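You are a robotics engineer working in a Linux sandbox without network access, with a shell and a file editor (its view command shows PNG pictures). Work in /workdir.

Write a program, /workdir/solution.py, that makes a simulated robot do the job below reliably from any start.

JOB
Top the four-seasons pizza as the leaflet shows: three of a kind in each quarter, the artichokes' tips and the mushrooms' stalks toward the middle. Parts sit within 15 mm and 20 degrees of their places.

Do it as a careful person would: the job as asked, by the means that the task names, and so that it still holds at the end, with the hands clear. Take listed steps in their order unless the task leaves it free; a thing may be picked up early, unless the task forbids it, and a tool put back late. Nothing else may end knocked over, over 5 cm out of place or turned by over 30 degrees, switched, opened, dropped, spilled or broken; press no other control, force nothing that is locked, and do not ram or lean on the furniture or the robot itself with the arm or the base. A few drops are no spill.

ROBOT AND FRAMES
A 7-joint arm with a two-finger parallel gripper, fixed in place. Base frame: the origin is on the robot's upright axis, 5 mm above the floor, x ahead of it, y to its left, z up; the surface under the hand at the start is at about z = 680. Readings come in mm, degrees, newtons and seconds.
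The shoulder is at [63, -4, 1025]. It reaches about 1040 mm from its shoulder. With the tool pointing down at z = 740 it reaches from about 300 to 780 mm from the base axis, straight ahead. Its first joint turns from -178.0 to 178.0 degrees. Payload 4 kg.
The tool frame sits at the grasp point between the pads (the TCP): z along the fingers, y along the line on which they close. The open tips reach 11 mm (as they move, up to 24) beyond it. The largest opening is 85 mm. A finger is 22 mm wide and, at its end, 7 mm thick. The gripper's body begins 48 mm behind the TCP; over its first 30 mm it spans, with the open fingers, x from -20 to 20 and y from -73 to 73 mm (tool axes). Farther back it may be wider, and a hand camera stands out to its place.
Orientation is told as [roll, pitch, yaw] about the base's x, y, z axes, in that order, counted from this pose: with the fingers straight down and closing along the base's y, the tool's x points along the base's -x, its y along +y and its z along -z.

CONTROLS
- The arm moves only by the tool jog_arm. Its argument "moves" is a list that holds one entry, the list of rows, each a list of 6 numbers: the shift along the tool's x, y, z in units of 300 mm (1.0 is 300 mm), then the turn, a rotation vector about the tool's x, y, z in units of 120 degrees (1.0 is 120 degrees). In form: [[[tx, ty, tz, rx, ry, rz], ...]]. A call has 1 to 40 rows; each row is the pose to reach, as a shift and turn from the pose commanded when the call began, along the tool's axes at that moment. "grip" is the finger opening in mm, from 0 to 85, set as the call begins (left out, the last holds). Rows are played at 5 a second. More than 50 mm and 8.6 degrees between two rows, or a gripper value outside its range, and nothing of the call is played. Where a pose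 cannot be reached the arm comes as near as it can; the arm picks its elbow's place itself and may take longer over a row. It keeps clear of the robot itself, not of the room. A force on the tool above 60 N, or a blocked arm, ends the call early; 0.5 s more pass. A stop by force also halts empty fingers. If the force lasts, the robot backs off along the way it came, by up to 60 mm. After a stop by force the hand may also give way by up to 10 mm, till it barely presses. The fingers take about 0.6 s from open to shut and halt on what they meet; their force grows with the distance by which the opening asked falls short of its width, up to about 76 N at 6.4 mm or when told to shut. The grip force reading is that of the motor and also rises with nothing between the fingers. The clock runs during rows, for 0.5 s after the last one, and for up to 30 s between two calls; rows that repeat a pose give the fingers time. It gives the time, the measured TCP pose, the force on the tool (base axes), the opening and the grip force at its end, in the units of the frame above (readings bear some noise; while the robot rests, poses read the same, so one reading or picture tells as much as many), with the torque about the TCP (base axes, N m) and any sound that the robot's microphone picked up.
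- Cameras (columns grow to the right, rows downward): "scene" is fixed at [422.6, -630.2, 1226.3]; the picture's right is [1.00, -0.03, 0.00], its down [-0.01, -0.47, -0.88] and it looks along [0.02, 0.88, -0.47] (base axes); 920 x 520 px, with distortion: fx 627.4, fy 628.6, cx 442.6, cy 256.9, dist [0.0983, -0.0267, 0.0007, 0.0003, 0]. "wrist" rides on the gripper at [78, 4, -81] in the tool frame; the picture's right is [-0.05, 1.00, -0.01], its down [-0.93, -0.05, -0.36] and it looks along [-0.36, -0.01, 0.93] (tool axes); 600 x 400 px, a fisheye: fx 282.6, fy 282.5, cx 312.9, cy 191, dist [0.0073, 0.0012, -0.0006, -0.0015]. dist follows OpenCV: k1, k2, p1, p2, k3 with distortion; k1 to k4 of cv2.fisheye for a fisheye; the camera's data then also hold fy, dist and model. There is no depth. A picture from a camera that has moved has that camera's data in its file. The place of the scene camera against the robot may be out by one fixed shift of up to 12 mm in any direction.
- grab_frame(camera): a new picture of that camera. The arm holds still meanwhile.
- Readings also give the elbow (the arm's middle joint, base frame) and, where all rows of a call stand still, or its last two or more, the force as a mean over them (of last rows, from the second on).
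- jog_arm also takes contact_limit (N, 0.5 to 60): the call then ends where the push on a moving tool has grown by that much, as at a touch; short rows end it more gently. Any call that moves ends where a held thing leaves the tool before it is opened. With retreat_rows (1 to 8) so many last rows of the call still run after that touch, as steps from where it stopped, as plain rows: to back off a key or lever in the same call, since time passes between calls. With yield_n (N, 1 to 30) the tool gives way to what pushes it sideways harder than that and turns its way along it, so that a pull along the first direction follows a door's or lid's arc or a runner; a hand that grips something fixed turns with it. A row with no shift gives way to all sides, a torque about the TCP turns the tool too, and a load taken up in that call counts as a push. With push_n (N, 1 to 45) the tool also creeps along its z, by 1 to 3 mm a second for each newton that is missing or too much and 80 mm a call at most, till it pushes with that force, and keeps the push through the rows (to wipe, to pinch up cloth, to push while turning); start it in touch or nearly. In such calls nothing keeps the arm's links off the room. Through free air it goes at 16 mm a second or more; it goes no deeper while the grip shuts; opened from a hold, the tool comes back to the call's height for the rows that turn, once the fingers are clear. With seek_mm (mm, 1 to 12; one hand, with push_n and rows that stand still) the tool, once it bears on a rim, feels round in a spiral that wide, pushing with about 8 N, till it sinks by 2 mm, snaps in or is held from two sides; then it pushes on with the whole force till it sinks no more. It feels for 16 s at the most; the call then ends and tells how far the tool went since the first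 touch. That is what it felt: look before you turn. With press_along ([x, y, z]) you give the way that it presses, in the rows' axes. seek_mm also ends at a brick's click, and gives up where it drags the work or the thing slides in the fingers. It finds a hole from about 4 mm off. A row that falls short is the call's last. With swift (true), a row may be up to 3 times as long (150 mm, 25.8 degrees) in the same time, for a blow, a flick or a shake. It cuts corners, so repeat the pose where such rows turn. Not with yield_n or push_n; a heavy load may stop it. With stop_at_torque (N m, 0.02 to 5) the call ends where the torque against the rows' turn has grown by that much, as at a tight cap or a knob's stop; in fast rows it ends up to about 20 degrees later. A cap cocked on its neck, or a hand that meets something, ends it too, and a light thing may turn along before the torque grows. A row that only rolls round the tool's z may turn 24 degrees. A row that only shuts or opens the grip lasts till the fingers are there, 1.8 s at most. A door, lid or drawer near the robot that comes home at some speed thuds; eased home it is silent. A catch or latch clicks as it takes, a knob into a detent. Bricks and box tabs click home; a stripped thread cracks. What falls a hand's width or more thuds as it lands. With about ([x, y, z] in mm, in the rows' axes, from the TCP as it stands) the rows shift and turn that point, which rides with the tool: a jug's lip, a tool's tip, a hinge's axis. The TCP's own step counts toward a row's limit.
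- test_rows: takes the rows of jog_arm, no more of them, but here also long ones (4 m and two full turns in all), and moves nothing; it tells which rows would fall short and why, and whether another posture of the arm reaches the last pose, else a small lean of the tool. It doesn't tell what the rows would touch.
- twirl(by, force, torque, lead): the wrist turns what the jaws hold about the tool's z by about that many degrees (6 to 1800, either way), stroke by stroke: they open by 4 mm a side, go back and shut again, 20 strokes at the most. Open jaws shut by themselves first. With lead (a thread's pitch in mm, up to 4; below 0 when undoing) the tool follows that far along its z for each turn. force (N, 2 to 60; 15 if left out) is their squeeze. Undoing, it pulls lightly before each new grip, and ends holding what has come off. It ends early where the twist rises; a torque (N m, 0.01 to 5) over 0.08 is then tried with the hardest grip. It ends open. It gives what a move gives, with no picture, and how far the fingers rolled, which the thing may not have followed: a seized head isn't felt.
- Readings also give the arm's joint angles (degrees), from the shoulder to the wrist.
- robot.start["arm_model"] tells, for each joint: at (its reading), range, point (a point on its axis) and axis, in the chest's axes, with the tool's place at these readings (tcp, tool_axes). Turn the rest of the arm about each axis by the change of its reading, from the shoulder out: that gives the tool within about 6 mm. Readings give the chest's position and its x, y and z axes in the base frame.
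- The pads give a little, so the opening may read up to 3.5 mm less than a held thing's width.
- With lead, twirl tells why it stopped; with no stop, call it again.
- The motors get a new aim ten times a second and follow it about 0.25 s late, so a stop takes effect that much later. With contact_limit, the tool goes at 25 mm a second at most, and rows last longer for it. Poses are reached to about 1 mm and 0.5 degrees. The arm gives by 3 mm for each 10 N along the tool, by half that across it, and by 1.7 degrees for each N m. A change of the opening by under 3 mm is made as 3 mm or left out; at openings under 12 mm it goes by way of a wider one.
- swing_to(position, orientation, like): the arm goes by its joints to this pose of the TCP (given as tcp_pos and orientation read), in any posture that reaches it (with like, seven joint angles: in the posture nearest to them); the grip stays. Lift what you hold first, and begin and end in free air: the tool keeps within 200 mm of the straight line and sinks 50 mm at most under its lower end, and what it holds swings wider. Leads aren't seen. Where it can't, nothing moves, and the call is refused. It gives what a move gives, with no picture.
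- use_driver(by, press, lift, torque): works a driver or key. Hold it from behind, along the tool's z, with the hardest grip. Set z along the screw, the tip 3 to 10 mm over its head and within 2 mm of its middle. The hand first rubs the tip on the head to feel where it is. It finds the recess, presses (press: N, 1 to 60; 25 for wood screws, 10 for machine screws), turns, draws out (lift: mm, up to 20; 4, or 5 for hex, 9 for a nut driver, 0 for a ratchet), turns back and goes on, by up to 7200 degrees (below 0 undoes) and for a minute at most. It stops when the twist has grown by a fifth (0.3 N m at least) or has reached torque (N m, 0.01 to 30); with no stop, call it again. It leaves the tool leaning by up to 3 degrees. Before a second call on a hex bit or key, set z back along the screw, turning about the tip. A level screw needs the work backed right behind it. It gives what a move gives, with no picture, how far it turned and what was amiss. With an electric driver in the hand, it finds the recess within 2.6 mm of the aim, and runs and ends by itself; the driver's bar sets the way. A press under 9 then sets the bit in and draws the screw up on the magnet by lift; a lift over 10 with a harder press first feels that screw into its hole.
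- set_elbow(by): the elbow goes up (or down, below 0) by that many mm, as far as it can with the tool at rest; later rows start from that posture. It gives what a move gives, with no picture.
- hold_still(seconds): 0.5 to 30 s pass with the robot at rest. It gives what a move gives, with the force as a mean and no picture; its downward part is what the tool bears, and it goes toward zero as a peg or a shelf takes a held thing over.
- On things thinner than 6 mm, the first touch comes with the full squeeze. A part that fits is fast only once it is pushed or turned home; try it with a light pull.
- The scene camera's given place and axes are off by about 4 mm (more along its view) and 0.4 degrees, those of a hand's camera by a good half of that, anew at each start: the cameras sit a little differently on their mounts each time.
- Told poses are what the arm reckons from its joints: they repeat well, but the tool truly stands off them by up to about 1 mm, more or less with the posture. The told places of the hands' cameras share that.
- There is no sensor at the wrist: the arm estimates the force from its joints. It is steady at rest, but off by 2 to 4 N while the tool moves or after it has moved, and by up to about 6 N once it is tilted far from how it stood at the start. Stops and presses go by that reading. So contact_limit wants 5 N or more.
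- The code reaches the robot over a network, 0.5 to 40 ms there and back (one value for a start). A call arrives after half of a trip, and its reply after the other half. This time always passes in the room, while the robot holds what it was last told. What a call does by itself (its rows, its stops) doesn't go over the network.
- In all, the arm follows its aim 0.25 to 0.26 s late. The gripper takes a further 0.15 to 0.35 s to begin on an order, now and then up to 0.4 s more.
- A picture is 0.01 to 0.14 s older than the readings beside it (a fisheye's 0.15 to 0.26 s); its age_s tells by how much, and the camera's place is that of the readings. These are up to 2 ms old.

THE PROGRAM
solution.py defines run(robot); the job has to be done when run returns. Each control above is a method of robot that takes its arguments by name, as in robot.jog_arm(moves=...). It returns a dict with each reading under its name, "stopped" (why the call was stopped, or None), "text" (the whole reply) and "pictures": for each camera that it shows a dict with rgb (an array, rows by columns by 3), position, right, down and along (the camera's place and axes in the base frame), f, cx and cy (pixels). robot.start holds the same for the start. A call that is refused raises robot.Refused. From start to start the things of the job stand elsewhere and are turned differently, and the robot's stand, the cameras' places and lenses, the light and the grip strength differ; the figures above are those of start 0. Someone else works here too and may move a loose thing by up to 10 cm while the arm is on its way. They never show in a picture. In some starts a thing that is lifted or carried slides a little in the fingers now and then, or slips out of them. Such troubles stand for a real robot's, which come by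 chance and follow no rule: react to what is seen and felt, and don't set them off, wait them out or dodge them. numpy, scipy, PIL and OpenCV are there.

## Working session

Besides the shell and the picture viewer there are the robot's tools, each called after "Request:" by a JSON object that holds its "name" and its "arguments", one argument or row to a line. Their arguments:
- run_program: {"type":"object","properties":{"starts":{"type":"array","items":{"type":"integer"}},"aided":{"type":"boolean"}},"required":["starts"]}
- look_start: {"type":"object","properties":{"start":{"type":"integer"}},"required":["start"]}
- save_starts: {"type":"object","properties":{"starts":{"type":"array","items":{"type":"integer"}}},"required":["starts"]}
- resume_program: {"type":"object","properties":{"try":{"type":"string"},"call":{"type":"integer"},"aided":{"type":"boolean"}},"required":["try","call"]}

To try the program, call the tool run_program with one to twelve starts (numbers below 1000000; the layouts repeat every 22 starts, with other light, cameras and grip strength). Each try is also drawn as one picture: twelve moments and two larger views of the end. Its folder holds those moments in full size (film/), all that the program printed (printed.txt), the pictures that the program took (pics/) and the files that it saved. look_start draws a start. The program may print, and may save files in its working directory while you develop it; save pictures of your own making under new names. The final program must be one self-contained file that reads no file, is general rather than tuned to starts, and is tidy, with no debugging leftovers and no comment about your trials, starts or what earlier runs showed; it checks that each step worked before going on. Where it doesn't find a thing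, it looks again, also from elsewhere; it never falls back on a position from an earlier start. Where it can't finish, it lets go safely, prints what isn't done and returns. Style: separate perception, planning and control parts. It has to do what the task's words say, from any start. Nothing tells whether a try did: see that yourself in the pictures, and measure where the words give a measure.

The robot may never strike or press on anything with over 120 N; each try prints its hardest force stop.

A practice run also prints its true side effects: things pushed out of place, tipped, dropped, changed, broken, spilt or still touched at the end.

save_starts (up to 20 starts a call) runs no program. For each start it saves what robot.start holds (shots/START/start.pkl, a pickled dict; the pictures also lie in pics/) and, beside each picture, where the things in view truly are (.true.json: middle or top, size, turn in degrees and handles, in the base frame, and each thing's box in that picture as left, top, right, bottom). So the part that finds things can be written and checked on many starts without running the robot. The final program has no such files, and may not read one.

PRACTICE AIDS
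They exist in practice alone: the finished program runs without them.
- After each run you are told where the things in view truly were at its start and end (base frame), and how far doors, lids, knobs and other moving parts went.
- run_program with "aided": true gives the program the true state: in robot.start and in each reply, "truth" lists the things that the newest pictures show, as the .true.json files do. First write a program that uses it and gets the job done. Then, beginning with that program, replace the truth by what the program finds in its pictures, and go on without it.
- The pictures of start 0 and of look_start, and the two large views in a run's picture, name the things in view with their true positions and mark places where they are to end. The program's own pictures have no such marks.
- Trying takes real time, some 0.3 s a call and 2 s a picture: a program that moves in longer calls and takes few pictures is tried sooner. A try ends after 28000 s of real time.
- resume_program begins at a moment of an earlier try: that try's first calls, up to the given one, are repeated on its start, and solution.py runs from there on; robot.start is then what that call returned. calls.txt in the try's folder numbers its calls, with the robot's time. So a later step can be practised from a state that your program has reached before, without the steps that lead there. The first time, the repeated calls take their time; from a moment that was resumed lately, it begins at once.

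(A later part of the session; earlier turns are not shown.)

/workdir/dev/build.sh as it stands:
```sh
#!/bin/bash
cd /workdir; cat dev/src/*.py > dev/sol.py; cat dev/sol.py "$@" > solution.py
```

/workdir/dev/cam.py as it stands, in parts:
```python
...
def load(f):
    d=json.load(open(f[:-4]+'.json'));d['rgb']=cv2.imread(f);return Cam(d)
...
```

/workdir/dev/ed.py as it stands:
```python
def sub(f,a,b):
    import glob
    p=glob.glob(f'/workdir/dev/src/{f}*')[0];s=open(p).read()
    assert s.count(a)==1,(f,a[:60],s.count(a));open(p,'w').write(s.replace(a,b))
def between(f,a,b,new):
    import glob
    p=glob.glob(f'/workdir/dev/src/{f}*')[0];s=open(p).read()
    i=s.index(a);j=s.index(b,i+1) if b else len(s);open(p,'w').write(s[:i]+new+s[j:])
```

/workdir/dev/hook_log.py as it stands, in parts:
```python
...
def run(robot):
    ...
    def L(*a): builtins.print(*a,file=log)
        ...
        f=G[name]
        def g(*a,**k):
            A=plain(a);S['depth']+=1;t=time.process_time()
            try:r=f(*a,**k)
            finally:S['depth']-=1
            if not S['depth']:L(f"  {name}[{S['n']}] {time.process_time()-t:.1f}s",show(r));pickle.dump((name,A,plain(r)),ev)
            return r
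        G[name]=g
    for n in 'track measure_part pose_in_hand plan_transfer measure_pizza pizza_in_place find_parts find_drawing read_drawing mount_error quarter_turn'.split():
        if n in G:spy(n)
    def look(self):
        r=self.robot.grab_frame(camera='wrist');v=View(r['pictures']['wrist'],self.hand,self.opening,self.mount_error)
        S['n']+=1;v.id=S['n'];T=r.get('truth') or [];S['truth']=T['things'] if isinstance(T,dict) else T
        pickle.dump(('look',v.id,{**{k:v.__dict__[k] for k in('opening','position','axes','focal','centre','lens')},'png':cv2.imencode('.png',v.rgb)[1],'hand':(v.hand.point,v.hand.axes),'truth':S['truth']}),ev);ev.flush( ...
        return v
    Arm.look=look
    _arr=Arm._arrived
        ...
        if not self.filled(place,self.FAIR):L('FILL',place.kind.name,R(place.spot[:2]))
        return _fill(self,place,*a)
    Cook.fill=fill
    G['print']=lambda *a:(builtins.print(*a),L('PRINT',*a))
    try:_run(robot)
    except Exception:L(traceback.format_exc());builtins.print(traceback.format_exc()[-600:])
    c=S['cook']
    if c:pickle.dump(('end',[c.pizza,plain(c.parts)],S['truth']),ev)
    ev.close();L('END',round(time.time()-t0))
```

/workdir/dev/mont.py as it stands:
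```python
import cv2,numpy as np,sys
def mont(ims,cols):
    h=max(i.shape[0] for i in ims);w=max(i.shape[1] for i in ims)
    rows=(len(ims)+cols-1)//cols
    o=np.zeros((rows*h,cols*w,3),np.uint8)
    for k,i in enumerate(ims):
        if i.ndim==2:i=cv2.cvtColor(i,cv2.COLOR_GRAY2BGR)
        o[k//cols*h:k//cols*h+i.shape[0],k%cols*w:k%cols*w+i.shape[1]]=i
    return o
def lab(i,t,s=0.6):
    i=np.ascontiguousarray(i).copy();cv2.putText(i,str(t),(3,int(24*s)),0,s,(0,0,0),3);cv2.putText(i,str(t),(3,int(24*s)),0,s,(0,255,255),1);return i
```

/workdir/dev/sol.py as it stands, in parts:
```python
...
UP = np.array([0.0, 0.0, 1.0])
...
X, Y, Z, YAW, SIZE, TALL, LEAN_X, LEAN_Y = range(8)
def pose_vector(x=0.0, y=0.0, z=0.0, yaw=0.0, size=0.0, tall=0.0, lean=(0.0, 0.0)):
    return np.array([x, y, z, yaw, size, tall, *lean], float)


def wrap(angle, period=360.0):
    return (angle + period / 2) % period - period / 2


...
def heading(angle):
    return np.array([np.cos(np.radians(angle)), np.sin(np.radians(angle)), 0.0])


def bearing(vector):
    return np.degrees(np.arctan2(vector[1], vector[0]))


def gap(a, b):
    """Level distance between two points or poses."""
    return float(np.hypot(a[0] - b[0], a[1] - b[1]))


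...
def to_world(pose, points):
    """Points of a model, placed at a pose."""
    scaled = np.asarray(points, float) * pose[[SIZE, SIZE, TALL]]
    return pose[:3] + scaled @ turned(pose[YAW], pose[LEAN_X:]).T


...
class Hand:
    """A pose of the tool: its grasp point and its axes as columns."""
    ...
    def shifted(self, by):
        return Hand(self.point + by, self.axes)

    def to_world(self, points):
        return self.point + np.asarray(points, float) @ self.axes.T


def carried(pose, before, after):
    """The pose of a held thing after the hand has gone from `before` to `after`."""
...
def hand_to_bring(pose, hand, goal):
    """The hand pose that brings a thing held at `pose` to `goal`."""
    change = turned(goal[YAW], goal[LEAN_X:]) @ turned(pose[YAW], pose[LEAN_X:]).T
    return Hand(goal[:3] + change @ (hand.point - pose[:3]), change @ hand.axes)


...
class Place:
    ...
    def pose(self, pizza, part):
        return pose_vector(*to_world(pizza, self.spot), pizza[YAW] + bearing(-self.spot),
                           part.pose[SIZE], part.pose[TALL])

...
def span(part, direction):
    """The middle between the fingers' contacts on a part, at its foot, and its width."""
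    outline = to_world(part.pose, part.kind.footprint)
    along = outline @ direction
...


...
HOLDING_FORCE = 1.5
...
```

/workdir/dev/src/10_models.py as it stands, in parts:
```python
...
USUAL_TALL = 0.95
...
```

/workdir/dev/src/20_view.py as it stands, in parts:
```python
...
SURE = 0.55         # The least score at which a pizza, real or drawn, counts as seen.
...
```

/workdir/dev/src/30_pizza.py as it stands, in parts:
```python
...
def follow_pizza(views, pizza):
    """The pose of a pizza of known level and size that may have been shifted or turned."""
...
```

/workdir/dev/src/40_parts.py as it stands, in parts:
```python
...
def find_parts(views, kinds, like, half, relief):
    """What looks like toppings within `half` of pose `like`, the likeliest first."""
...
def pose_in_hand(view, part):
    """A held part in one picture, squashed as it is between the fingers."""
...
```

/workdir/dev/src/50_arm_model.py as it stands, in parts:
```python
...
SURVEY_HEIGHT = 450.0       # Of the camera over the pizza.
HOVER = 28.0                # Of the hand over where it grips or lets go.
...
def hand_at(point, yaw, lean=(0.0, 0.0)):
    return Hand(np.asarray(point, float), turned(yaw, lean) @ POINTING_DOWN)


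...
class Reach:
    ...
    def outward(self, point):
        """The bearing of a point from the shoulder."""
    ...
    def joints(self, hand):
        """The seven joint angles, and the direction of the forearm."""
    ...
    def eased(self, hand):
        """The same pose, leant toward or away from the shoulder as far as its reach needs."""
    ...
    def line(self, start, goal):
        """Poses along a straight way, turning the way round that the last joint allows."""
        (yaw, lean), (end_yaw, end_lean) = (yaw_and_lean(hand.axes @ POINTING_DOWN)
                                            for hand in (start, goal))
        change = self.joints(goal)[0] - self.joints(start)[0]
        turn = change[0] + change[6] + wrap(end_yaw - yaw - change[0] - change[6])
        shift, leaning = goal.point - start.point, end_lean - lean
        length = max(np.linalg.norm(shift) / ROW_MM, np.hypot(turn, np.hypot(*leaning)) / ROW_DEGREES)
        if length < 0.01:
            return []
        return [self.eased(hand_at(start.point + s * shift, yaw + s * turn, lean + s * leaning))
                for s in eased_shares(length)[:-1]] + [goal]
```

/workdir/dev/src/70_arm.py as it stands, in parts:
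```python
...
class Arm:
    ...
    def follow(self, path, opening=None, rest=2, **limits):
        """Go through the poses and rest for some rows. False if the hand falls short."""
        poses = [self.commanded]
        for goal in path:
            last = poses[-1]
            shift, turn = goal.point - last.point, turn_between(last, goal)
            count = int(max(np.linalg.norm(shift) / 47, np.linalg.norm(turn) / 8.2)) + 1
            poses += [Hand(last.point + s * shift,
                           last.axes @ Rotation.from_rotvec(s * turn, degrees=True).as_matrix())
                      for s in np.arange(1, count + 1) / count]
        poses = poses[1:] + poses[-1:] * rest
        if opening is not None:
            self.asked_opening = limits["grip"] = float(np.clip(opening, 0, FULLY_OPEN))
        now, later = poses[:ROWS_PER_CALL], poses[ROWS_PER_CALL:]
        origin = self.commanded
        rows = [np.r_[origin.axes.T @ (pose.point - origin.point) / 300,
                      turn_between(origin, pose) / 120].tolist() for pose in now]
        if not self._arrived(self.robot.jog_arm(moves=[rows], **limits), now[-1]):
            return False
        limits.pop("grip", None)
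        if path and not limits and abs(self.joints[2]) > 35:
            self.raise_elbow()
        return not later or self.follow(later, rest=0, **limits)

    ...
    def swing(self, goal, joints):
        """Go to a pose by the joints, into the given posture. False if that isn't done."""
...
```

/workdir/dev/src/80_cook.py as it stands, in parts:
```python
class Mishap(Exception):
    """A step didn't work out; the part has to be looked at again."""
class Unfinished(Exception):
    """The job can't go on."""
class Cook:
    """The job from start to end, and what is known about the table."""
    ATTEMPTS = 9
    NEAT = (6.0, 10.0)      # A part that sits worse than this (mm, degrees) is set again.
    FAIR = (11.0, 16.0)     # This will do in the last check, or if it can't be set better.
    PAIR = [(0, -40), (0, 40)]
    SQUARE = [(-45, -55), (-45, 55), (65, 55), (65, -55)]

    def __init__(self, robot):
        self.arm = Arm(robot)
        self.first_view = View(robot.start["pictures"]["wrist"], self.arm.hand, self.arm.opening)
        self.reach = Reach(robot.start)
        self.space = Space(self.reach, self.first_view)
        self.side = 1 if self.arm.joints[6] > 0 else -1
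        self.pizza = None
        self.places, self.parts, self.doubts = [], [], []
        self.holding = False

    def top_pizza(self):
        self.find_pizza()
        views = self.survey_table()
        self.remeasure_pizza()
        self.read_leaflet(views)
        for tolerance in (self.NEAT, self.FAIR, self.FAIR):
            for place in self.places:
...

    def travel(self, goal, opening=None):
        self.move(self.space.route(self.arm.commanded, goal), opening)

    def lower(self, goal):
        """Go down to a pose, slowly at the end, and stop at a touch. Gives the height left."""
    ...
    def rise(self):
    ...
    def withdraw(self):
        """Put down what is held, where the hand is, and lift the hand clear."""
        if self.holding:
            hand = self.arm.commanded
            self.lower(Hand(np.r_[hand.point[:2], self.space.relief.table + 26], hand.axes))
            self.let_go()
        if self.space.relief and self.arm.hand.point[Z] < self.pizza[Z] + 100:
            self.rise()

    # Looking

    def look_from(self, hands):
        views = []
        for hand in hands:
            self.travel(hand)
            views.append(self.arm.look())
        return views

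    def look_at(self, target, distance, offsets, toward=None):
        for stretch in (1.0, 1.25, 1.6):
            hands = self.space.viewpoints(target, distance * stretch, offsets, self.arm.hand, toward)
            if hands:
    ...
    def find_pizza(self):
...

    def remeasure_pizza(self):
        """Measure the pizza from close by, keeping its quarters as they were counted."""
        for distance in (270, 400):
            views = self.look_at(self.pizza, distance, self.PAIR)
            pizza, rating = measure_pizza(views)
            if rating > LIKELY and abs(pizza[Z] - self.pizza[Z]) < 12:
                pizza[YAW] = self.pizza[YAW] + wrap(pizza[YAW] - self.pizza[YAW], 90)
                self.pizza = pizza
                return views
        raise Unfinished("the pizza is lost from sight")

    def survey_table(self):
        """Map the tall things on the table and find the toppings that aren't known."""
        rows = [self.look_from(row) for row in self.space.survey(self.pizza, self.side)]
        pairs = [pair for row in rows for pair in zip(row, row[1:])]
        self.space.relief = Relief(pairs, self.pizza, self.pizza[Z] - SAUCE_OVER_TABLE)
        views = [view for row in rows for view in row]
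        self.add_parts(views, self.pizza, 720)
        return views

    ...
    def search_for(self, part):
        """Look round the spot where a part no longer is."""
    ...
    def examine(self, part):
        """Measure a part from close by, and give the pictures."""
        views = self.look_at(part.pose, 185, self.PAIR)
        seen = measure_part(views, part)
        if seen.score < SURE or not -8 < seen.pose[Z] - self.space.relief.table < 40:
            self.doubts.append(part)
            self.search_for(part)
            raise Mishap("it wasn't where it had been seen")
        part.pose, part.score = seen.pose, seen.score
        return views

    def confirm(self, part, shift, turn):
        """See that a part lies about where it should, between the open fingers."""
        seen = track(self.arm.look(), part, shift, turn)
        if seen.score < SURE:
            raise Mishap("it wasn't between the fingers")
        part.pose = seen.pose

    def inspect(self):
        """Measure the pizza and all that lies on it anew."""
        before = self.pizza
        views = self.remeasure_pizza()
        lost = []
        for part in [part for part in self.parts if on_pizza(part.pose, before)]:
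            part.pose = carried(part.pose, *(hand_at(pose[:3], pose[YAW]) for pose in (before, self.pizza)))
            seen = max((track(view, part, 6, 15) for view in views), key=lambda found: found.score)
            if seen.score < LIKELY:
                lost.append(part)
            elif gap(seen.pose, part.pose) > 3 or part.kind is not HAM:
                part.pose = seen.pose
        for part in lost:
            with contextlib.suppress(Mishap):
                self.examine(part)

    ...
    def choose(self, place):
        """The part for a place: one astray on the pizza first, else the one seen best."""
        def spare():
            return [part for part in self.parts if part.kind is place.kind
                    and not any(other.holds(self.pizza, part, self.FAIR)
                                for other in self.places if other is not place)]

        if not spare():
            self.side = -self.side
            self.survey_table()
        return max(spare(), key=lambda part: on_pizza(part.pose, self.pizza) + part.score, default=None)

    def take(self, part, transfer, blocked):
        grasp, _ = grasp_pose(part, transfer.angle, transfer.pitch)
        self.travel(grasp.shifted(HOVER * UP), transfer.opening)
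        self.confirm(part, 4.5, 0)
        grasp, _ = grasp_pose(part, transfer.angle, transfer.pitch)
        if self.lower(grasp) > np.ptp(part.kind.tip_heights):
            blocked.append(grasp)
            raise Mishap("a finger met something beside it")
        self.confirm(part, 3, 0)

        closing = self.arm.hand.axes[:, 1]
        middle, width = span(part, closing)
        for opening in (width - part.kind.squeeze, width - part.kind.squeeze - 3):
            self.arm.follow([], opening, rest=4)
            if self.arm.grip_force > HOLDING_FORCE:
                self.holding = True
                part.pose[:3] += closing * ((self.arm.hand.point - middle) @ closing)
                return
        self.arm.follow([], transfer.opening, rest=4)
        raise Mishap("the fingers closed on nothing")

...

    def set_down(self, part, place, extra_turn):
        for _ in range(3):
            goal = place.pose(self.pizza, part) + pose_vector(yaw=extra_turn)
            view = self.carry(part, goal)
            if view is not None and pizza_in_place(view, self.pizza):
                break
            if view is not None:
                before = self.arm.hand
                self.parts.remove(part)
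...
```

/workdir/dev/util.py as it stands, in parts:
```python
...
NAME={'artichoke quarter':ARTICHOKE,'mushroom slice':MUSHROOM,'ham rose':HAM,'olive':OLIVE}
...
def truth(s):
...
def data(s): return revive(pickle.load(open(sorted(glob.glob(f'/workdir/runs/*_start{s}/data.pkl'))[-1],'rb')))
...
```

```bash
cd /workdir/dev && python3 - <<'E'
from ed import *
sub('80','''    ATTEMPTS = 9
''','''    ATTEMPTS = 8            # For one place in one round.
    SURVEYS = 3
''')
sub('80','''        self.holding = False

    def top_pizza(self):
        self.find_pizza()
        views = self.survey_table()
        self.remeasure_pizza()
''','''        self.holding = False
        self.surveys = 0

    def top_pizza(self):
        self.find_pizza()
        views = self.survey_table()
        self.remeasure_pizza(measure_pizza)
''')
sub('80','''            self.rise()

    # Looking''','''            self.rise()

    def untangle(self):
        """High over the table, swing a tangled arm back into its usual posture."""
        hand = self.arm.commanded
        high = np.r_[hand.point[:2], self.pizza[Z] + SURVEY_HEIGHT]
        self.arm.follow([Hand(high, hand.axes)])
        out = self.reach.outward(high)
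        for lean in (30, 55, 0):
            goal = self.reach.eased(hand_at(high, out + 180, -lean * heading(out + 90)[:2]))
            if self.arm.swing(goal, self.reach.joints(goal)[0]):
                return

    # Looking''')
sub('80','''    def travel(self, goal, opening=None):
''','''    def travel(self, goal, opening=None):
        if self.arm.tangled:
            self.untangle()
''')
between('80','    def remeasure_pizza','    def survey_table','''    def remeasure_pizza(self, measure):
        """Measure the pizza from close by, and give the pictures."""
        for distance in (270, 400):
            with contextlib.suppress(Mishap):
                views = self.look_at(self.pizza, distance, self.PAIR)
                pizza, rating = measure(views)
                if rating > SURE and abs(pizza[Z] - self.pizza[Z]) < 12:
                    self.pizza = pizza
                    return views
        raise Unfinished("the pizza is lost from sight")

''')
sub('80','''aren't known."""
        rows''','''aren't known."""
        self.surveys += 1
        rows''')
sub('80','if seen.score < SURE or not -8','if seen.score < part.kind.sure or not -8')
sub('80','''        if seen.score < SURE:
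            raise Mishap("it wasn't between''','''        if seen.score < part.kind.sure:
            raise Mishap("it wasn't between''')
sub('80','views = self.remeasure_pizza()\n','views = self.remeasure_pizza(lambda views: follow_pizza(views, before))\n')
sub('80','''        if not spare():
''','''        if not spare() and self.surveys < self.SURVEYS:
''')
between('80','''        closing = self.arm.hand.axes[:, 1]
''','    def set_down','''        self.grip(part, transfer.opening)

    def grip(self, part, opening):
        """Close lightly on a part, a little further each time, till the fingers feel it."""
        closing = self.arm.hand.axes[:, 1]
        middle, width = span(part, closing)
        for further in np.arange(5) * max(0.6, part.kind.squeeze / 3):
            self.arm.follow([], width - part.kind.squeeze - further, rest=4)
            if self.arm.grip_force > HOLDING_FORCE:
                self.holding = True
                part.pose[:3] += closing * ((self.arm.hand.point - middle) @ closing)
                return
            self.arm.follow([], opening, rest=4)
        raise Mishap("the fingers closed on nothing")

    def carry(self, part, goal):
        """Carry a part to over a goal and see how it lies in the fingers. Gives the picture."""
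        before = self.arm.hand
        over = self.reach.eased(hand_to_bring(part.pose, before, goal).shifted(HOVER * UP))
        with contextlib.suppress(Mishap):
            self.travel(over)
        part.pose = carried(part.pose, before, self.arm.hand)
        view = self.arm.look()
        seen = pose_in_hand(view, part)
        felt, there = self.arm.grip_force > HOLDING_FORCE / 2, self.arm.commanded is over
        if not felt and (seen.score < part.kind.sure or not there):
            self.holding = False
            self.search_for(part)
            raise Mishap("it slipped out of the fingers")
        if seen.score > part.kind.sure:
            part.pose = seen.pose
        return view if there else None

''')
sub('70','''            poses += [Hand(last.point + s * shift,
                           last.axes @ Rotation.from_rotvec(s * turn, degrees=True).as_matrix())
                      for s in np.arange(1, count + 1) / count]''','''            poses += [Hand(last.point + s * shift,
                           last.axes @ Rotation.from_rotvec(s * turn, degrees=True).as_matrix())
                      for s in np.arange(1, count) / count] + [goal]''')
sub('50','''        if length < 0.01:
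            return []
''','''        if length < 0.01:
            return []
''')
E
python3 - <<'E'
p='/workdir/dev/hook_log.py';s=open(p).read()
s=s.replace("measure_pizza pizza_in","measure_pizza follow_pizza pizza_in")
s=s.replace("""    ev.close();""","""    if c:
        try:
            T=[t for t in S['truth'] if t['name']=='pizza base']
            for pl in c.places if T else []:
                P=T[0];pz=pose_vector(*P['centre'][:2],0,c.pizza[3]+wrap(P['yaw']-c.pizza[3],90),P['size'][0]/290,1)
                g=to_world(pz,pl.spot);Q=[t for t in S['truth'] if t['name']==NM.get(pl.kind.name,pl.kind.name)]
                t=min(Q,key=lambda t:gap(t['centre'],g),default=None)
                S.setdefault('res',[]).append(f"{gap(t['centre'],g):.0f}/{abs(wrap(t['yaw']-pz[3]-bearing(-pl.spot),pl.kind.period)):.0f}"+(f"t{t['tilt']}" if t['tilt']>3 else '') if t else 'none')
            L('RESULT',*S.get('res',[]))
        except Exception:L(traceback.format_exc())
    ev.close();""")
open(p,'w').write(s)
E
cat > /workdir/dev/sum.sh <<'E'
#!/bin/bash
# one-line-per-event summary of runs
for d in "$@"; do echo "== $d $(grep -oE '^    t[0-9]+/[0-9]+' $d/log.txt | tail -1) plans $(grep -c plan_transfer $d/log.txt) stops $(grep -c STOP $d/log.txt) $(grep RESULT $d/log.txt)"; grep -E "PRINT|Error|Traceback" $d/log.txt | cut -c7-90 | uniq -c | head -${N:-12}; done
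E
cd /workdir; grep -n "commanded is over" -B3 -A3 dev/src/80_cook.py | head -5; sed -n '/def route/,/return best/p' dev/src/55_space.py | grep -n "path ="
```

```text
311-        part.pose = carried(part.pose, before, self.arm.hand)
312-        view = self.arm.look()
313-        seen = pose_in_hand(view, part)
314:        felt, there = self.arm.grip_force > HOLDING_FORCE / 2, self.arm.commanded is over
315-        if not felt and (seen.score < part.kind.sure or not there):
15:            path = [hand for a, b in zip(stops, stops[1:]) for hand in self.reach.line(a, b)]
```

```bash
cd /workdir/dev && python3 - <<'E'
from ed import *
sub('80','''        with contextlib.suppress(Mishap):
            self.travel(over)
''','''        there = False
        with contextlib.suppress(Mishap):
            self.travel(over)
            there = True
''')
sub('80','''        felt, there = self.arm.grip_force > HOLDING_FORCE / 2, self.arm.commanded is over
''','''        felt = self.arm.grip_force > HOLDING_FORCE / 2
''')
sub('80','''            self.arm.follow([], width - part.kind.squeeze - further, rest=4)
''','''            stayed = self.arm.follow([], width - part.kind.squeeze - further, rest=4)
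''')
sub('80','''            self.arm.follow([], opening, rest=4)
        raise''','''            self.arm.follow([], opening, rest=4)
            if not stayed:
                break
        raise''')
E
cd /workdir; cat dev/t_find.py; bash dev/build.sh dev/hook_log.py; python3 -c "import solution"
```

```text
from util import *
for s in map(int,sys.argv[1:]):
    d=data(s);pz=d['pz'];t=time.time();V=sum(d['pass'],[])
    r=pickle.load(open(f'/workdir/dev/cache/relief{s}.pkl','rb'))
    m=Mosaic(V,pz[:3]+[0,0,3],720,1.4);t1=time.time()-t
    like=pz.copy();like[Z]-=10
    allowed=r.room_at(m.grid)>12
    T=[x for x in truth(s) if x['name'] in NAME]
    out=[];R={}
    for k in [HAM]:
        G=m.guesses(k,like,7,allowed);L=[]
        for g in G:
            vs=sorted([v for v in V if v.shows(g[:3],25)],key=lambda v:-v.steepness(g[:3]))[:4]
            if len(vs)<2: continue
            p,sc=fit(vs,k.far_shape,g,pose_vector(1.5,1.5,5,8),rounds=6,count=60)
            tt=[x for x in T if gap(x['centre'],p)<12]
            tag='-' if not tt else ('T' if NAME[tt[0]['name']] is k else tt[0]['name'][0])
            L.append(f"{sc:.2f}{tag}"+(f"({gap(tt[0]['centre'],p):.0f},{p[Z]-tt[0]['foot_top_z'][0]:.0f},{wrap(p[YAW]-tt[0]['yaw'],k.period):.0f})" if tag=='T' else ''))
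        out.append(f"  {k.name[:4]} {sum(NAME[x['name']] is k for x in T)} "+' '.join(L))
    print(s,round(t1),round(time.time()-t),'\n'+'\n'.join(out),flush=True)
```

```bash
cd /workdir; cat > dev/t_find.py <<'E'
from util import *
for s in map(int,sys.argv[1:]):
    d=data(s);pz=d['pz'];V=sum(d['pass'],[])
    r=pickle.load(open(f'/workdir/dev/cache/relief{s}.pkl','rb'))
    like=pose_vector(*pz[:2],pz[Z]-7,0,pz[SIZE],USUAL_TALL)
    F=find_parts(V,KINDS,like,720,r);T=[x for x in truth(s) if x['name'] in NAME]
    def tag(p):
        tt=[x for x in T if gap(x['centre'],p.pose)<12]
        return '-' if not tt else ('T' if NAME[tt[0]['name']] is p.kind else 'X')
    print(s,' | '.join(' '.join(f"{p.score*100:.0f}{tag(p)}" for p in F if p.kind is k) for k in KINDS),flush=True)
E
python3 dev/t_find.py 1 2 4 5 7 8 > /tmp/o0 & python3 dev/t_find.py 9 11 13 16 19 20 > /tmp/o8; wait; cat /tmp/o0 /tmp/o8
```

```text
1 79T 76T 74T | 72T 68T 61T 45- | 74T 73T 71T | 91T 89T 89T 53- 48-
2 79T 78T 72T | 70T 68T 67T 49- 48- 48- | 77T 76T 72T 45- | 88T 88T 87T 63- 62-
4 77T 74T 73T 51- 48- | 71T 71T 61T | 83T 82T 81T 54- | 94T 90T 89T 60-
5 80T 77T 73T | 72T 65T 65T 46- | 79T 75T 74T 61- | 94T 93T 92T 67- 57-
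7 80T 79T 74T | 69T 65T 63T 47- | 81T 81T 79T 52- 51- | 94T 93T 84T 73- 71- 51-
8 68T 67T 58T | 68T 67T 55T | 81T 74T 74T 55- | 89T 88T 86T
9 69T 63T 58T | 73T 69T 66T | 82T 81T 77T | 93T 93T 92T 72- 63-
11 80T 74T 74T | 71T 68T 66T | 76T 73T 70T 59- | 95T 91T 90T 70- 57-
13 73T 65T 63T 47- | 72T 69T 61T | 81T 79T 79T 46- | 94T 90T 89T 64-
16 78T 77T 72T 47- | 70T 63T 62T 46- | 83T 81T 76T | 93T 91T 89T 67- 65-
19 77T 76T 70T | 64T 63T 61T | 79T 79T 76T 49- 46- | 92T 90T 90T 67- 64- 62- 55-
20 77T 74T 70T | 66T 64T 58T | 74T 65T 61T | 92T 88T 81T 72- 71- 69-
```

Request:
{"name": "run_program", "arguments": {
  "starts": [8,7,11,13,20,1,5,16],
  "aided": true
}}

```text
start 8: the program did not end by itself; ended at 74 s after 81 calls; force stops 0; side effects: none; picture: runs/011_start8/film.png
truly, at the start (base frame, mm): artichoke quarter middle [358.0, 474.0, 696.0], turned 98.0 degrees; artichoke quarter middle [503.0, 573.0, 692.0], turned -123.0 degrees; artichoke quarter middle [406.0, 528.0, 696.0], turned -104.0 degrees; mushroom slice middle [483.0, 8.0, 692.0], turned -136.0 degrees; mushroom slice middle [694.0, 140.0, 696.0], turned 146.0 degrees; mushroom slice middle [772.0, 202.0, 692.0], turned 95.0 degrees; ham rose middle [167.0, 639.0, 694.0], turned -7.0 degrees; ham rose middle [380.0, 629.0, 698.0], turned -153.0 degrees; ham rose middle [845.0, 148.0, 694.0], turned 17.0 degrees; olive middle [103.0, 598.0, 696.0], turned 12.0 degrees; olive middle [697.0, -141.0, 696.0], turned -51.0 degrees; olive middle [895.0, 24.0, 696.0], turned -84.0 degrees; pizza base middle [515.0, 293.0, 699.0], turned -21.0 degrees; pizza tin middle [515.0, 293.0, 694.0], turned -21.0 degrees; mushroom dish middle [646.0, 98.0, 692.0], turned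 -57.0 degrees; artichoke dish middle [377.0, 473.0, 692.0], turned -46.0 degrees
truly, at the end (base frame, mm): artichoke quarter middle [358.0, 474.0, 696.0], turned 98.0 degrees; artichoke quarter middle [503.0, 573.0, 692.0], turned -123.0 degrees; artichoke quarter middle [406.0, 528.0, 696.0], turned -104.0 degrees; mushroom slice middle [483.0, 8.0, 692.0], turned -136.0 degrees; mushroom slice middle [694.0, 140.0, 696.0], turned 146.0 degrees; mushroom slice middle [772.0, 202.0, 692.0], turned 95.0 degrees; ham rose middle [167.0, 639.0, 694.0], turned -7.0 degrees; ham rose middle [380.0, 629.0, 698.0], turned -153.0 degrees; ham rose middle [845.0, 148.0, 694.0], turned 17.0 degrees; olive middle [103.0, 598.0, 696.0], turned 12.0 degrees; olive middle [697.0, -141.0, 696.0], turned -51.0 degrees; olive middle [895.0, 24.0, 696.0], turned -84.0 degrees; sealed water bottle middle [208.0, 470.0, 789.0], turned -13.0 degrees; ham dish middle [349.0, 630.0, 692.0], turned -38.0 degrees; artichoke dish middle [377.0, 473.0, 692.0], turned -46.0 degrees

start 7: the program ran to its end; ended at 281 s after 185 calls; force stops 0; side effects: none; picture: runs/011_start7/film.png
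truly, at the start (base frame, mm): artichoke quarter middle [62.0, 457.0, 843.0], turned 159.0 degrees; artichoke quarter middle [229.0, 538.0, 847.0], turned 68.0 degrees; artichoke quarter middle [274.0, 780.0, 843.0], turned -46.0 degrees; mushroom slice middle [482.0, 101.0, 847.0], turned 64.0 degrees; mushroom slice middle [558.0, 52.0, 847.0], turned 124.0 degrees; mushroom slice middle [599.0, 256.0, 847.0], turned -117.0 degrees; ham rose middle [539.0, 171.0, 849.0], turned -146.0 degrees; ham rose middle [-38.0, 550.0, 845.0], turned -18.0 degrees; ham rose middle [646.0, 80.0, 849.0], turned 172.0 degrees; olive middle [169.0, 742.0, 850.0], turned -128.0 degrees; olive middle [744.0, 88.0, 846.0], turned -71.0 degrees; olive middle [675.0, 344.0, 846.0], turned -109.0 degrees; pizza base middle [375.0, 384.0, 850.0], turned -57.0 degrees; artichoke dish middle [213.0, 559.0, 844.0], turned -42.0 degrees; pizza tin middle [375.0, 384.0, 844.0], turned -57.0 degrees; olive dish middle [106.0, 653.0, 844.0], turned 139.0 degrees
truly, at the end (base frame, mm): artichoke quarter middle [417.0, 376.0, 855.0], turned 165.0 degrees; artichoke quarter middle [458.0, 402.0, 855.0], turned -168.0 degrees; artichoke quarter middle [444.0, 335.0, 855.0], turned 144.0 degrees; mushroom slice middle [482.0, 101.0, 847.0], turned 64.0 degrees; mushroom slice middle [559.0, 50.0, 847.0], turned 123.0 degrees; mushroom slice middle [383.0, 429.0, 855.0], turned -103.0 degrees; ham rose middle [539.0, 171.0, 849.0], turned -146.0 degrees; ham rose middle [-38.0, 550.0, 845.0], turned -18.0 degrees; ham rose middle [646.0, 80.0, 849.0], turned 172.0 degrees; olive middle [169.0, 742.0, 850.0], turned -128.0 degrees; olive middle [744.0, 88.0, 846.0], turned -71.0 degrees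; olive middle [675.0, 344.0, 846.0], turned -109.0 degrees; ham dish middle [638.0, 106.0, 844.0], turned 135.0 degrees; mushroom dish middle [527.0, 194.0, 844.0], turned -42.0 degrees; pizza base middle [375.0, 384.0, 850.0], turned -57.0 degrees; pizza tin middle [375.0, 384.0, 844.0], turned -57.0 degrees
mushroom: the fingers closed on nothing
Stopped: a move ended early.
Not done: these places are empty or off: mushroom, mushroom, ham rose, ham rose, ham rose, olive, olive, olive.

start 11: the program ran to its end; ended at 1012 s after 681 calls; force stops 0; side effects: qs ham0 broken; qs ham2 broken; picture: runs/011_start11/film.png
truly, at the start (base frame, mm): artichoke quarter middle [649.0, 388.0, 825.0], turned -157.0 degrees; artichoke quarter middle [677.0, 623.0, 821.0], turned 53.0 degrees; artichoke quarter middle [364.0, 365.0, 821.0], turned 132.0 degrees; mushroom slice middle [645.0, -346.0, 821.0], turned 90.0 degrees; mushroom slice middle [455.0, 714.0, 821.0], turned 110.0 degrees; mushroom slice middle [664.0, -136.0, 825.0], turned -2.0 degrees; ham rose middle [348.0, 461.0, 823.0], turned -167.0 degrees; ham rose middle [422.0, -129.0, 823.0], turned 151.0 degrees; ham rose middle [766.0, -155.0, 823.0], turned 179.0 degrees; olive middle [674.0, -221.0, 829.0], turned -158.0 degrees; olive middle [299.0, 579.0, 825.0], turned 159.0 degrees; olive middle [444.0, -258.0, 825.0], turned 58.0 degrees; pizza base middle [552.0, 156.0, 829.0], turned -91.0 degrees; pizza tin middle [552.0, 156.0, 823.0], turned -91.0 degrees; mushroom dish middle [596.0, -125.0, 822.0], turned -82.0 degrees
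truly, at the end (base frame, mm): artichoke quarter middle [627.0, 124.0, 834.0], turned 159.0 degrees; artichoke quarter middle [581.0, 125.0, 834.0], turned 135.0 degrees; artichoke quarter middle [581.0, 78.0, 834.0], turned 111.0 degrees; mushroom slice middle [583.0, 233.0, 834.0], turned -110.0 degrees; mushroom slice middle [582.0, 189.0, 834.0], turned -136.0 degrees; mushroom slice middle [631.0, 185.0, 834.0], turned -158.0 degrees; ham rose middle [348.0, 461.0, 823.0], turned -168.0 degrees; ham rose middle [521.0, 188.0, 836.0], turned -49.0 degrees; ham rose middle [475.0, 189.0, 836.0], turned -106.0 degrees; olive middle [473.0, 128.0, 837.0], turned 13.0 degrees; olive middle [519.0, 79.0, 837.0], turned 73.0 degrees; olive middle [520.0, 126.0, 837.0], turned 44.0 degrees; pizza base middle [552.0, 156.0, 829.0], turned -91.0 degrees; pizza tin middle [552.0, 156.0, 823.0], turned -91.0 degrees; pizza leaflet middle [885.0, 91.0, 946.0], turned -82.0 degrees; artichoke dish middle [556.0, 421.0, 822.0], turned -89.0 degrees
artichoke: the fingers closed on nothing
artichoke: it slipped out of the fingers
mushroom: a finger met something beside it
ham rose: the fingers closed on nothing
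ham rose: the fingers closed on nothing
ham rose: the fingers closed on nothing
ham rose: it wasn't where it had been seen
ham rose: it wasn't between the fingers
ham rose: the fingers closed on nothing
ham rose: it wasn't between the fingers
ham rose: it wasn't between the fingers
ham rose: it wasn't between the fingers
ham rose: it wasn't between the fingers
ham rose: it wasn't between the fingers
olive: it wasn't between the fingers
olive: the fingers closed on nothing
olive: a finger met something beside it
ham rose: it wasn't between the fingers
ham rose: it wasn't between the fingers
ham rose: it wasn't between the fingers
ham rose: it wasn't between the fingers
ham rose: it wasn't between the fingers
ham rose: it wasn't between the fingers
ham rose: it wasn't between the fingers
ham rose: it wasn't between the fingers
ham rose: it wasn't between the fingers
ham rose: it wasn't between the fingers
ham rose: it wasn't between the fingers
ham rose: it wasn't between the fingers
ham rose: it wasn't between the fingers
ham rose: it wasn't between the fingers
ham rose: it wasn't between the fingers
ham rose: it wasn't between the fingers
Not done: these places are empty or off: ham rose.

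start 13: the program ran to its end; ended at 441 s after 283 calls; force stops 0; side effects: none; picture: runs/011_start13/film.png
truly, at the start (base frame, mm): artichoke quarter middle [463.0, 553.0, 732.0], turned -126.0 degrees; artichoke quarter middle [269.0, 413.0, 736.0], turned -114.0 degrees; artichoke quarter middle [136.0, 408.0, 732.0], turned 173.0 degrees; mushroom slice middle [551.0, 55.0, 736.0], turned -64.0 degrees; mushroom slice middle [173.0, 587.0, 732.0], turned 71.0 degrees; mushroom slice middle [773.0, -84.0, 732.0], turned -71.0 degrees; ham rose middle [749.0, 153.0, 734.0], turned 41.0 degrees; ham rose middle [205.0, 315.0, 734.0], turned -145.0 degrees; ham rose middle [170.0, 516.0, 738.0], turned 135.0 degrees; olive middle [563.0, -189.0, 735.0], turned -32.0 degrees; olive middle [714.0, -40.0, 739.0], turned -130.0 degrees; olive middle [520.0, -48.0, 735.0], turned 38.0 degrees; mushroom dish middle [619.0, 86.0, 733.0], turned -61.0 degrees; olive dish middle [647.0, -63.0, 733.0], turned -56.0 degrees; pizza base middle [435.0, 243.0, 739.0], turned -112.0 degrees; pizza tin middle [435.0, 243.0, 733.0], turned -112.0 degrees
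truly, at the end (base frame, mm): artichoke quarter middle [515.0, 243.0, 743.0], turned 178.0 degrees; artichoke quarter middle [476.0, 261.0, 743.0], turned -158.0 degrees; artichoke quarter middle [492.0, 304.0, 743.0], turned -134.0 degrees; mushroom slice middle [435.0, 326.0, 743.0], turned -91.0 degrees; mushroom slice middle [418.0, 284.0, 743.0], turned -68.0 degrees; mushroom slice middle [375.0, 301.0, 743.0], turned -43.0 degrees; ham rose middle [352.0, 244.0, 745.0], turned -7.0 degrees; ham rose middle [395.0, 227.0, 745.0], turned 18.0 degrees; ham rose middle [377.0, 184.0, 745.0], turned 40.0 degrees; olive middle [496.0, 187.0, 746.0], turned -44.0 degrees; olive middle [453.0, 203.0, 746.0], turned -60.0 degrees; olive middle [435.0, 159.0, 746.0], turned 95.0 degrees; pizza base middle [435.0, 243.0, 739.0], turned -112.0 degrees; pizza tin middle [435.0, 243.0, 733.0], turned -112.0 degrees; mushroom dish middle [619.0, 86.0, 733.0], turned -61.0 degrees; artichoke dish middle [321.0, 453.0, 733.0], turned -54.0 degrees
All twelve toppings are in their places.

start 20: the program ran to its end; ended at 1034 s after 682 calls; force stops 0; side effects: qs ham2 broken; picture: runs/011_start20/film.png
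truly, at the start (base frame, mm): artichoke quarter middle [501.0, -609.0, 676.0], turned -71.0 degrees; artichoke quarter middle [767.0, 46.0, 676.0], turned 40.0 degrees; artichoke quarter middle [675.0, 98.0, 676.0], turned 99.0 degrees; mushroom slice middle [18.0, -564.0, 675.0], turned -120.0 degrees; mushroom slice middle [209.0, -457.0, 679.0], turned -116.0 degrees; mushroom slice middle [459.0, 73.0, 675.0], turned -103.0 degrees; ham rose middle [66.0, -535.0, 677.0], turned -36.0 degrees; ham rose middle [180.0, -587.0, 681.0], turned -25.0 degrees; ham rose middle [348.0, -753.0, 677.0], turned 176.0 degrees; olive middle [772.0, -59.0, 679.0], turned -66.0 degrees; olive middle [531.0, 54.0, 683.0], turned 131.0 degrees; olive middle [684.0, -145.0, 679.0], turned 96.0 degrees; artichoke dish middle [531.0, -84.0, 677.0], turned -120.0 degrees; pizza leaflet middle [707.0, -374.0, 805.0], turned -121.0 degrees; olive dish middle [625.0, 17.0, 677.0], turned 53.0 degrees; pizza base middle [405.0, -309.0, 682.0], turned -141.0 degrees
truly, at the end (base frame, mm): artichoke quarter middle [427.0, -383.0, 686.0], turned 106.0 degrees; artichoke quarter middle [400.0, -349.0, 686.0], turned 83.0 degrees; artichoke quarter middle [367.0, -376.0, 686.0], turned 60.0 degrees; mushroom slice middle [446.0, -314.0, 686.0], turned 175.0 degrees; mushroom slice middle [473.0, -346.0, 686.0], turned 152.0 degrees; mushroom slice middle [478.0, -286.0, 686.0], turned -162.0 degrees; ham rose middle [382.0, -236.0, 688.0], turned -74.0 degrees; ham rose middle [409.0, -269.0, 688.0], turned -102.0 degrees; ham rose middle [442.0, -242.0, 688.0], turned 169.0 degrees; olive middle [330.0, -334.0, 689.0], turned -177.0 degrees; olive middle [531.0, 54.0, 683.0],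 turned 131.0 degrees; olive middle [364.0, -306.0, 689.0], turned -9.0 degrees; pizza base middle [405.0, -309.0, 682.0], turned -141.0 degrees; pizza tin middle [405.0, -309.0, 677.0], turned -141.0 degrees; artichoke dish middle [531.0, -84.0, 677.0], turned -120.0 degrees; mushroom dish middle [267.0, -488.0, 677.0], turned -117.0 degrees
artichoke: it slipped out of the fingers
ham rose: it slipped out of the fingers
ham rose: it wasn't between the fingers
ham rose: it wasn't where it had been seen
ham rose: it wasn't between the fingers
olive: a finger met something beside it
olive: a finger met something beside it
olive: a finger met something beside it
olive: it wasn't between the fingers
olive: a finger met something beside it
olive: a finger met something beside it
olive: a finger met something beside it
olive: a finger met something beside it
olive: it wasn't between the fingers
olive: a finger met something beside it
olive: a finger met something beside it
olive: a finger met something beside it
olive: a finger met something beside it
olive: a finger met something beside it
olive: a finger met something beside it
olive: a finger met something beside it
olive: a finger met something beside it
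olive: a finger met something beside it
olive: a finger met something beside it
olive: a finger met something beside it
olive: a finger met something beside it
olive: a finger met something beside it
olive: a finger met something beside it
olive: it wasn't between the fingers
Not done: these places are empty or off: olive.

start 1: the program ran to its end; ended at 783 s after 482 calls; force stops 0; side effects: qs ham2 broken; picture: runs/011_start1/film.png
truly, at the start (base frame, mm): artichoke quarter middle [370.0, 297.0, 800.0], turned 123.0 degrees; artichoke quarter middle [622.0, 314.0, 796.0], turned 27.0 degrees; artichoke quarter middle [613.0, -432.0, 796.0], turned -64.0 degrees; mushroom slice middle [686.0, 430.0, 795.0], turned -69.0 degrees; mushroom slice middle [297.0, 570.0, 795.0], turned 174.0 degrees; mushroom slice middle [530.0, -177.0, 800.0], turned -140.0 degrees; ham rose middle [692.0, -330.0, 797.0], turned 58.0 degrees; ham rose middle [248.0, 294.0, 797.0], turned 176.0 degrees; ham rose middle [764.0, -253.0, 797.0], turned 67.0 degrees; olive middle [458.0, -428.0, 799.0], turned 20.0 degrees; olive middle [397.0, 612.0, 799.0], turned 65.0 degrees; olive middle [283.0, -163.0, 799.0], turned 41.0 degrees; pizza base middle [461.0, 58.0, 802.0], turned -33.0 degrees; pizza tin middle [461.0, 58.0, 797.0], turned -33.0 degrees; mushroom dish middle [471.0, -206.0, 797.0], turned -81.0 degrees; pizza leaflet middle [768.0, 30.0, 925.0], turned -89.0 degrees
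truly, at the end (base frame, mm): artichoke quarter middle [469.0, 20.0, 807.0], turned 102.0 degrees; artichoke quarter middle [508.0, -6.0, 807.0], turned 128.0 degrees; artichoke quarter middle [446.0, -17.0, 807.0], turned 78.0 degrees; mushroom slice middle [526.0, 105.0, 807.0], turned -145.0 degrees; mushroom slice middle [499.0, 65.0, 807.0], turned -163.0 degrees; mushroom slice middle [539.0, 43.0, 807.0], turned 166.0 degrees; ham rose middle [452.0, 100.0, 809.0], turned -84.0 degrees; ham rose middle [416.0, 125.0, 809.0], turned -55.0 degrees; ham rose middle [476.0, 137.0, 809.0], turned -99.0 degrees; olive middle [382.0, 75.0, 810.0], turned -8.0 degrees; olive middle [395.0, 13.0, 810.0], turned 48.0 degrees; olive middle [419.0, 49.0, 810.0], turned 10.0 degrees; pizza base middle [461.0, 58.0, 802.0], turned -33.0 degrees; pizza tin middle [461.0, 58.0, 797.0], turned -33.0 degrees; artichoke dish middle [436.0, 314.0, 797.0], turned -84.0 degrees; pizza leaflet middle [768.0, 30.0, 925.0], turned -89.0 degrees
artichoke: the fingers closed on nothing
artichoke: it wasn't between the fingers
artichoke: it wasn't where it had been seen
mushroom: the fingers closed on nothing
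mushroom: the fingers closed on nothing
mushroom: it wasn't where it had been seen
mushroom: a finger met something beside it
mushroom: a finger met something beside it
mushroom: a finger met something beside it
ham rose: the fingers closed on nothing
ham rose: it wasn't between the fingers
ham rose: it is out of reach
ham rose: it is out of reach
olive: it wasn't between the fingers
olive: it wasn't between the fingers
olive: it wasn't between the fingers
olive: it wasn't between the fingers
All twelve toppings are in their places.

start 5: the program ran to its end; ended at 632 s after 396 calls; force stops 0; side effects: qs olive0 broken; picture: runs/011_start5/film.png
truly, at the start (base frame, mm): artichoke quarter middle [519.0, 425.0, 731.0], turned 80.0 degrees; artichoke quarter middle [496.0, 157.0, 735.0], turned -144.0 degrees; artichoke quarter middle [536.0, 128.0, 735.0], turned -72.0 degrees; mushroom slice middle [537.0, -487.0, 731.0], turned -139.0 degrees; mushroom slice middle [217.0, -319.0, 731.0], turned -66.0 degrees; mushroom slice middle [327.0, 211.0, 731.0], turned 159.0 degrees; ham rose middle [662.0, 230.0, 733.0], turned -92.0 degrees; ham rose middle [597.0, -268.0, 733.0], turned 25.0 degrees; ham rose middle [700.0, 79.0, 733.0], turned 132.0 degrees; olive middle [349.0, -543.0, 734.0], turned -141.0 degrees; olive middle [602.0, -338.0, 734.0], turned -77.0 degrees; olive middle [419.0, -451.0, 739.0], turned 126.0 degrees; pizza base middle [459.0, -86.0, 738.0], turned -50.0 degrees; pizza tin middle [459.0, -86.0, 732.0], turned -50.0 degrees; artichoke dish middle [489.0, 142.0, 732.0], turned -106.0 degrees; mushroom dish middle [393.0, -321.0, 732.0], turned -103.0 degrees
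truly, at the end (base frame, mm): artichoke quarter middle [457.0, -127.0, 743.0], turned 85.0 degrees; artichoke quarter middle [486.0, -162.0, 743.0], turned 108.0 degrees; artichoke quarter middle [423.0, -158.0, 743.0], turned 62.0 degrees; mushroom slice middle [537.0, -60.0, 743.0], turned -160.0 degrees; mushroom slice middle [531.0, -124.0, 743.0], turned 149.0 degrees; mushroom slice middle [503.0, -90.0, 743.0], turned 176.0 degrees; ham rose middle [463.0, -44.0, 745.0], turned -97.0 degrees; ham rose middle [434.0, -11.0, 745.0], turned -73.0 degrees; ham rose middle [497.0, -15.0, 745.0], turned -126.0 degrees; olive middle [391.0, -51.0, 746.0], turned -35.0 degrees; olive middle [415.0, -84.0, 746.0], turned 177.0 degrees; olive middle [383.0, -113.0, 746.0], turned 23.0 degrees; pizza base middle [459.0, -86.0, 738.0], turned -50.0 degrees; pizza tin middle [459.0, -86.0, 732.0], turned -50.0 degrees; mushroom dish middle [393.0, -321.0, 732.0], turned -103.0 degrees; artichoke dish middle [489.0, 142.0, 732.0], turned -106.0 degrees
olive: a finger met something beside it
olive: the fingers closed on nothing
olive: a finger met something beside it
olive: a finger met something beside it
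olive: the fingers closed on nothing
olive: the fingers closed on nothing
olive: it wasn't between the fingers
All twelve toppings are in their places.

start 16: the program did not end by itself; ended at 75 s after 81 calls; force stops 0; side effects: none; picture: runs/011_start16/film.png
truly, at the start (base frame, mm): artichoke quarter middle [455.0, 379.0, 804.0], turned 119.0 degrees; artichoke quarter middle [615.0, 585.0, 800.0], turned -103.0 degrees; artichoke quarter middle [755.0, -179.0, 800.0], turned -108.0 degrees; mushroom slice middle [409.0, 493.0, 804.0], turned -87.0 degrees; mushroom slice middle [690.0, 337.0, 799.0], turned 28.0 degrees; mushroom slice middle [523.0, 522.0, 804.0], turned -97.0 degrees; ham rose middle [562.0, -113.0, 806.0], turned 70.0 degrees; ham rose middle [505.0, -157.0, 806.0], turned 75.0 degrees; ham rose middle [406.0, 608.0, 801.0], turned -62.0 degrees; olive middle [750.0, -97.0, 803.0], turned 6.0 degrees; olive middle [417.0, -199.0, 803.0], turned 41.0 degrees; olive middle [407.0, -242.0, 803.0], turned -97.0 degrees; artichoke dish middle [482.0, 366.0, 801.0], turned -96.0 degrees; pizza base middle [527.0, 106.0, 806.0], turned -25.0 degrees; pizza tin middle [527.0, 106.0, 801.0], turned -25.0 degrees
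truly, at the end (base frame, mm): artichoke quarter middle [455.0, 379.0, 804.0], turned 119.0 degrees; artichoke quarter middle [615.0, 585.0, 800.0], turned -103.0 degrees; artichoke quarter middle [755.0, -179.0, 800.0], turned -108.0 degrees; mushroom slice middle [409.0, 493.0, 804.0], turned -87.0 degrees; mushroom slice middle [690.0, 337.0, 799.0], turned 28.0 degrees; mushroom slice middle [523.0, 522.0, 804.0], turned -97.0 degrees; ham rose middle [562.0, -113.0, 806.0], turned 70.0 degrees; ham rose middle [505.0, -157.0, 806.0], turned 75.0 degrees; ham rose middle [406.0, 608.0, 801.0], turned -62.0 degrees; olive middle [750.0, -97.0, 803.0], turned 6.0 degrees; olive middle [417.0, -199.0, 803.0], turned 41.0 degrees; olive middle [407.0, -242.0, 803.0], turned -97.0 degrees; ham dish middle [472.0, 502.0, 801.0], turned -91.0 degrees; sealed beer bottle middle [775.0, 460.0, 908.0], turned -158.0 degrees; artichoke dish middle [482.0, 366.0, 801.0], turned -96.0 degrees; colour button middle [457.0, 682.0, 801.0], turned -122.0 degrees
```

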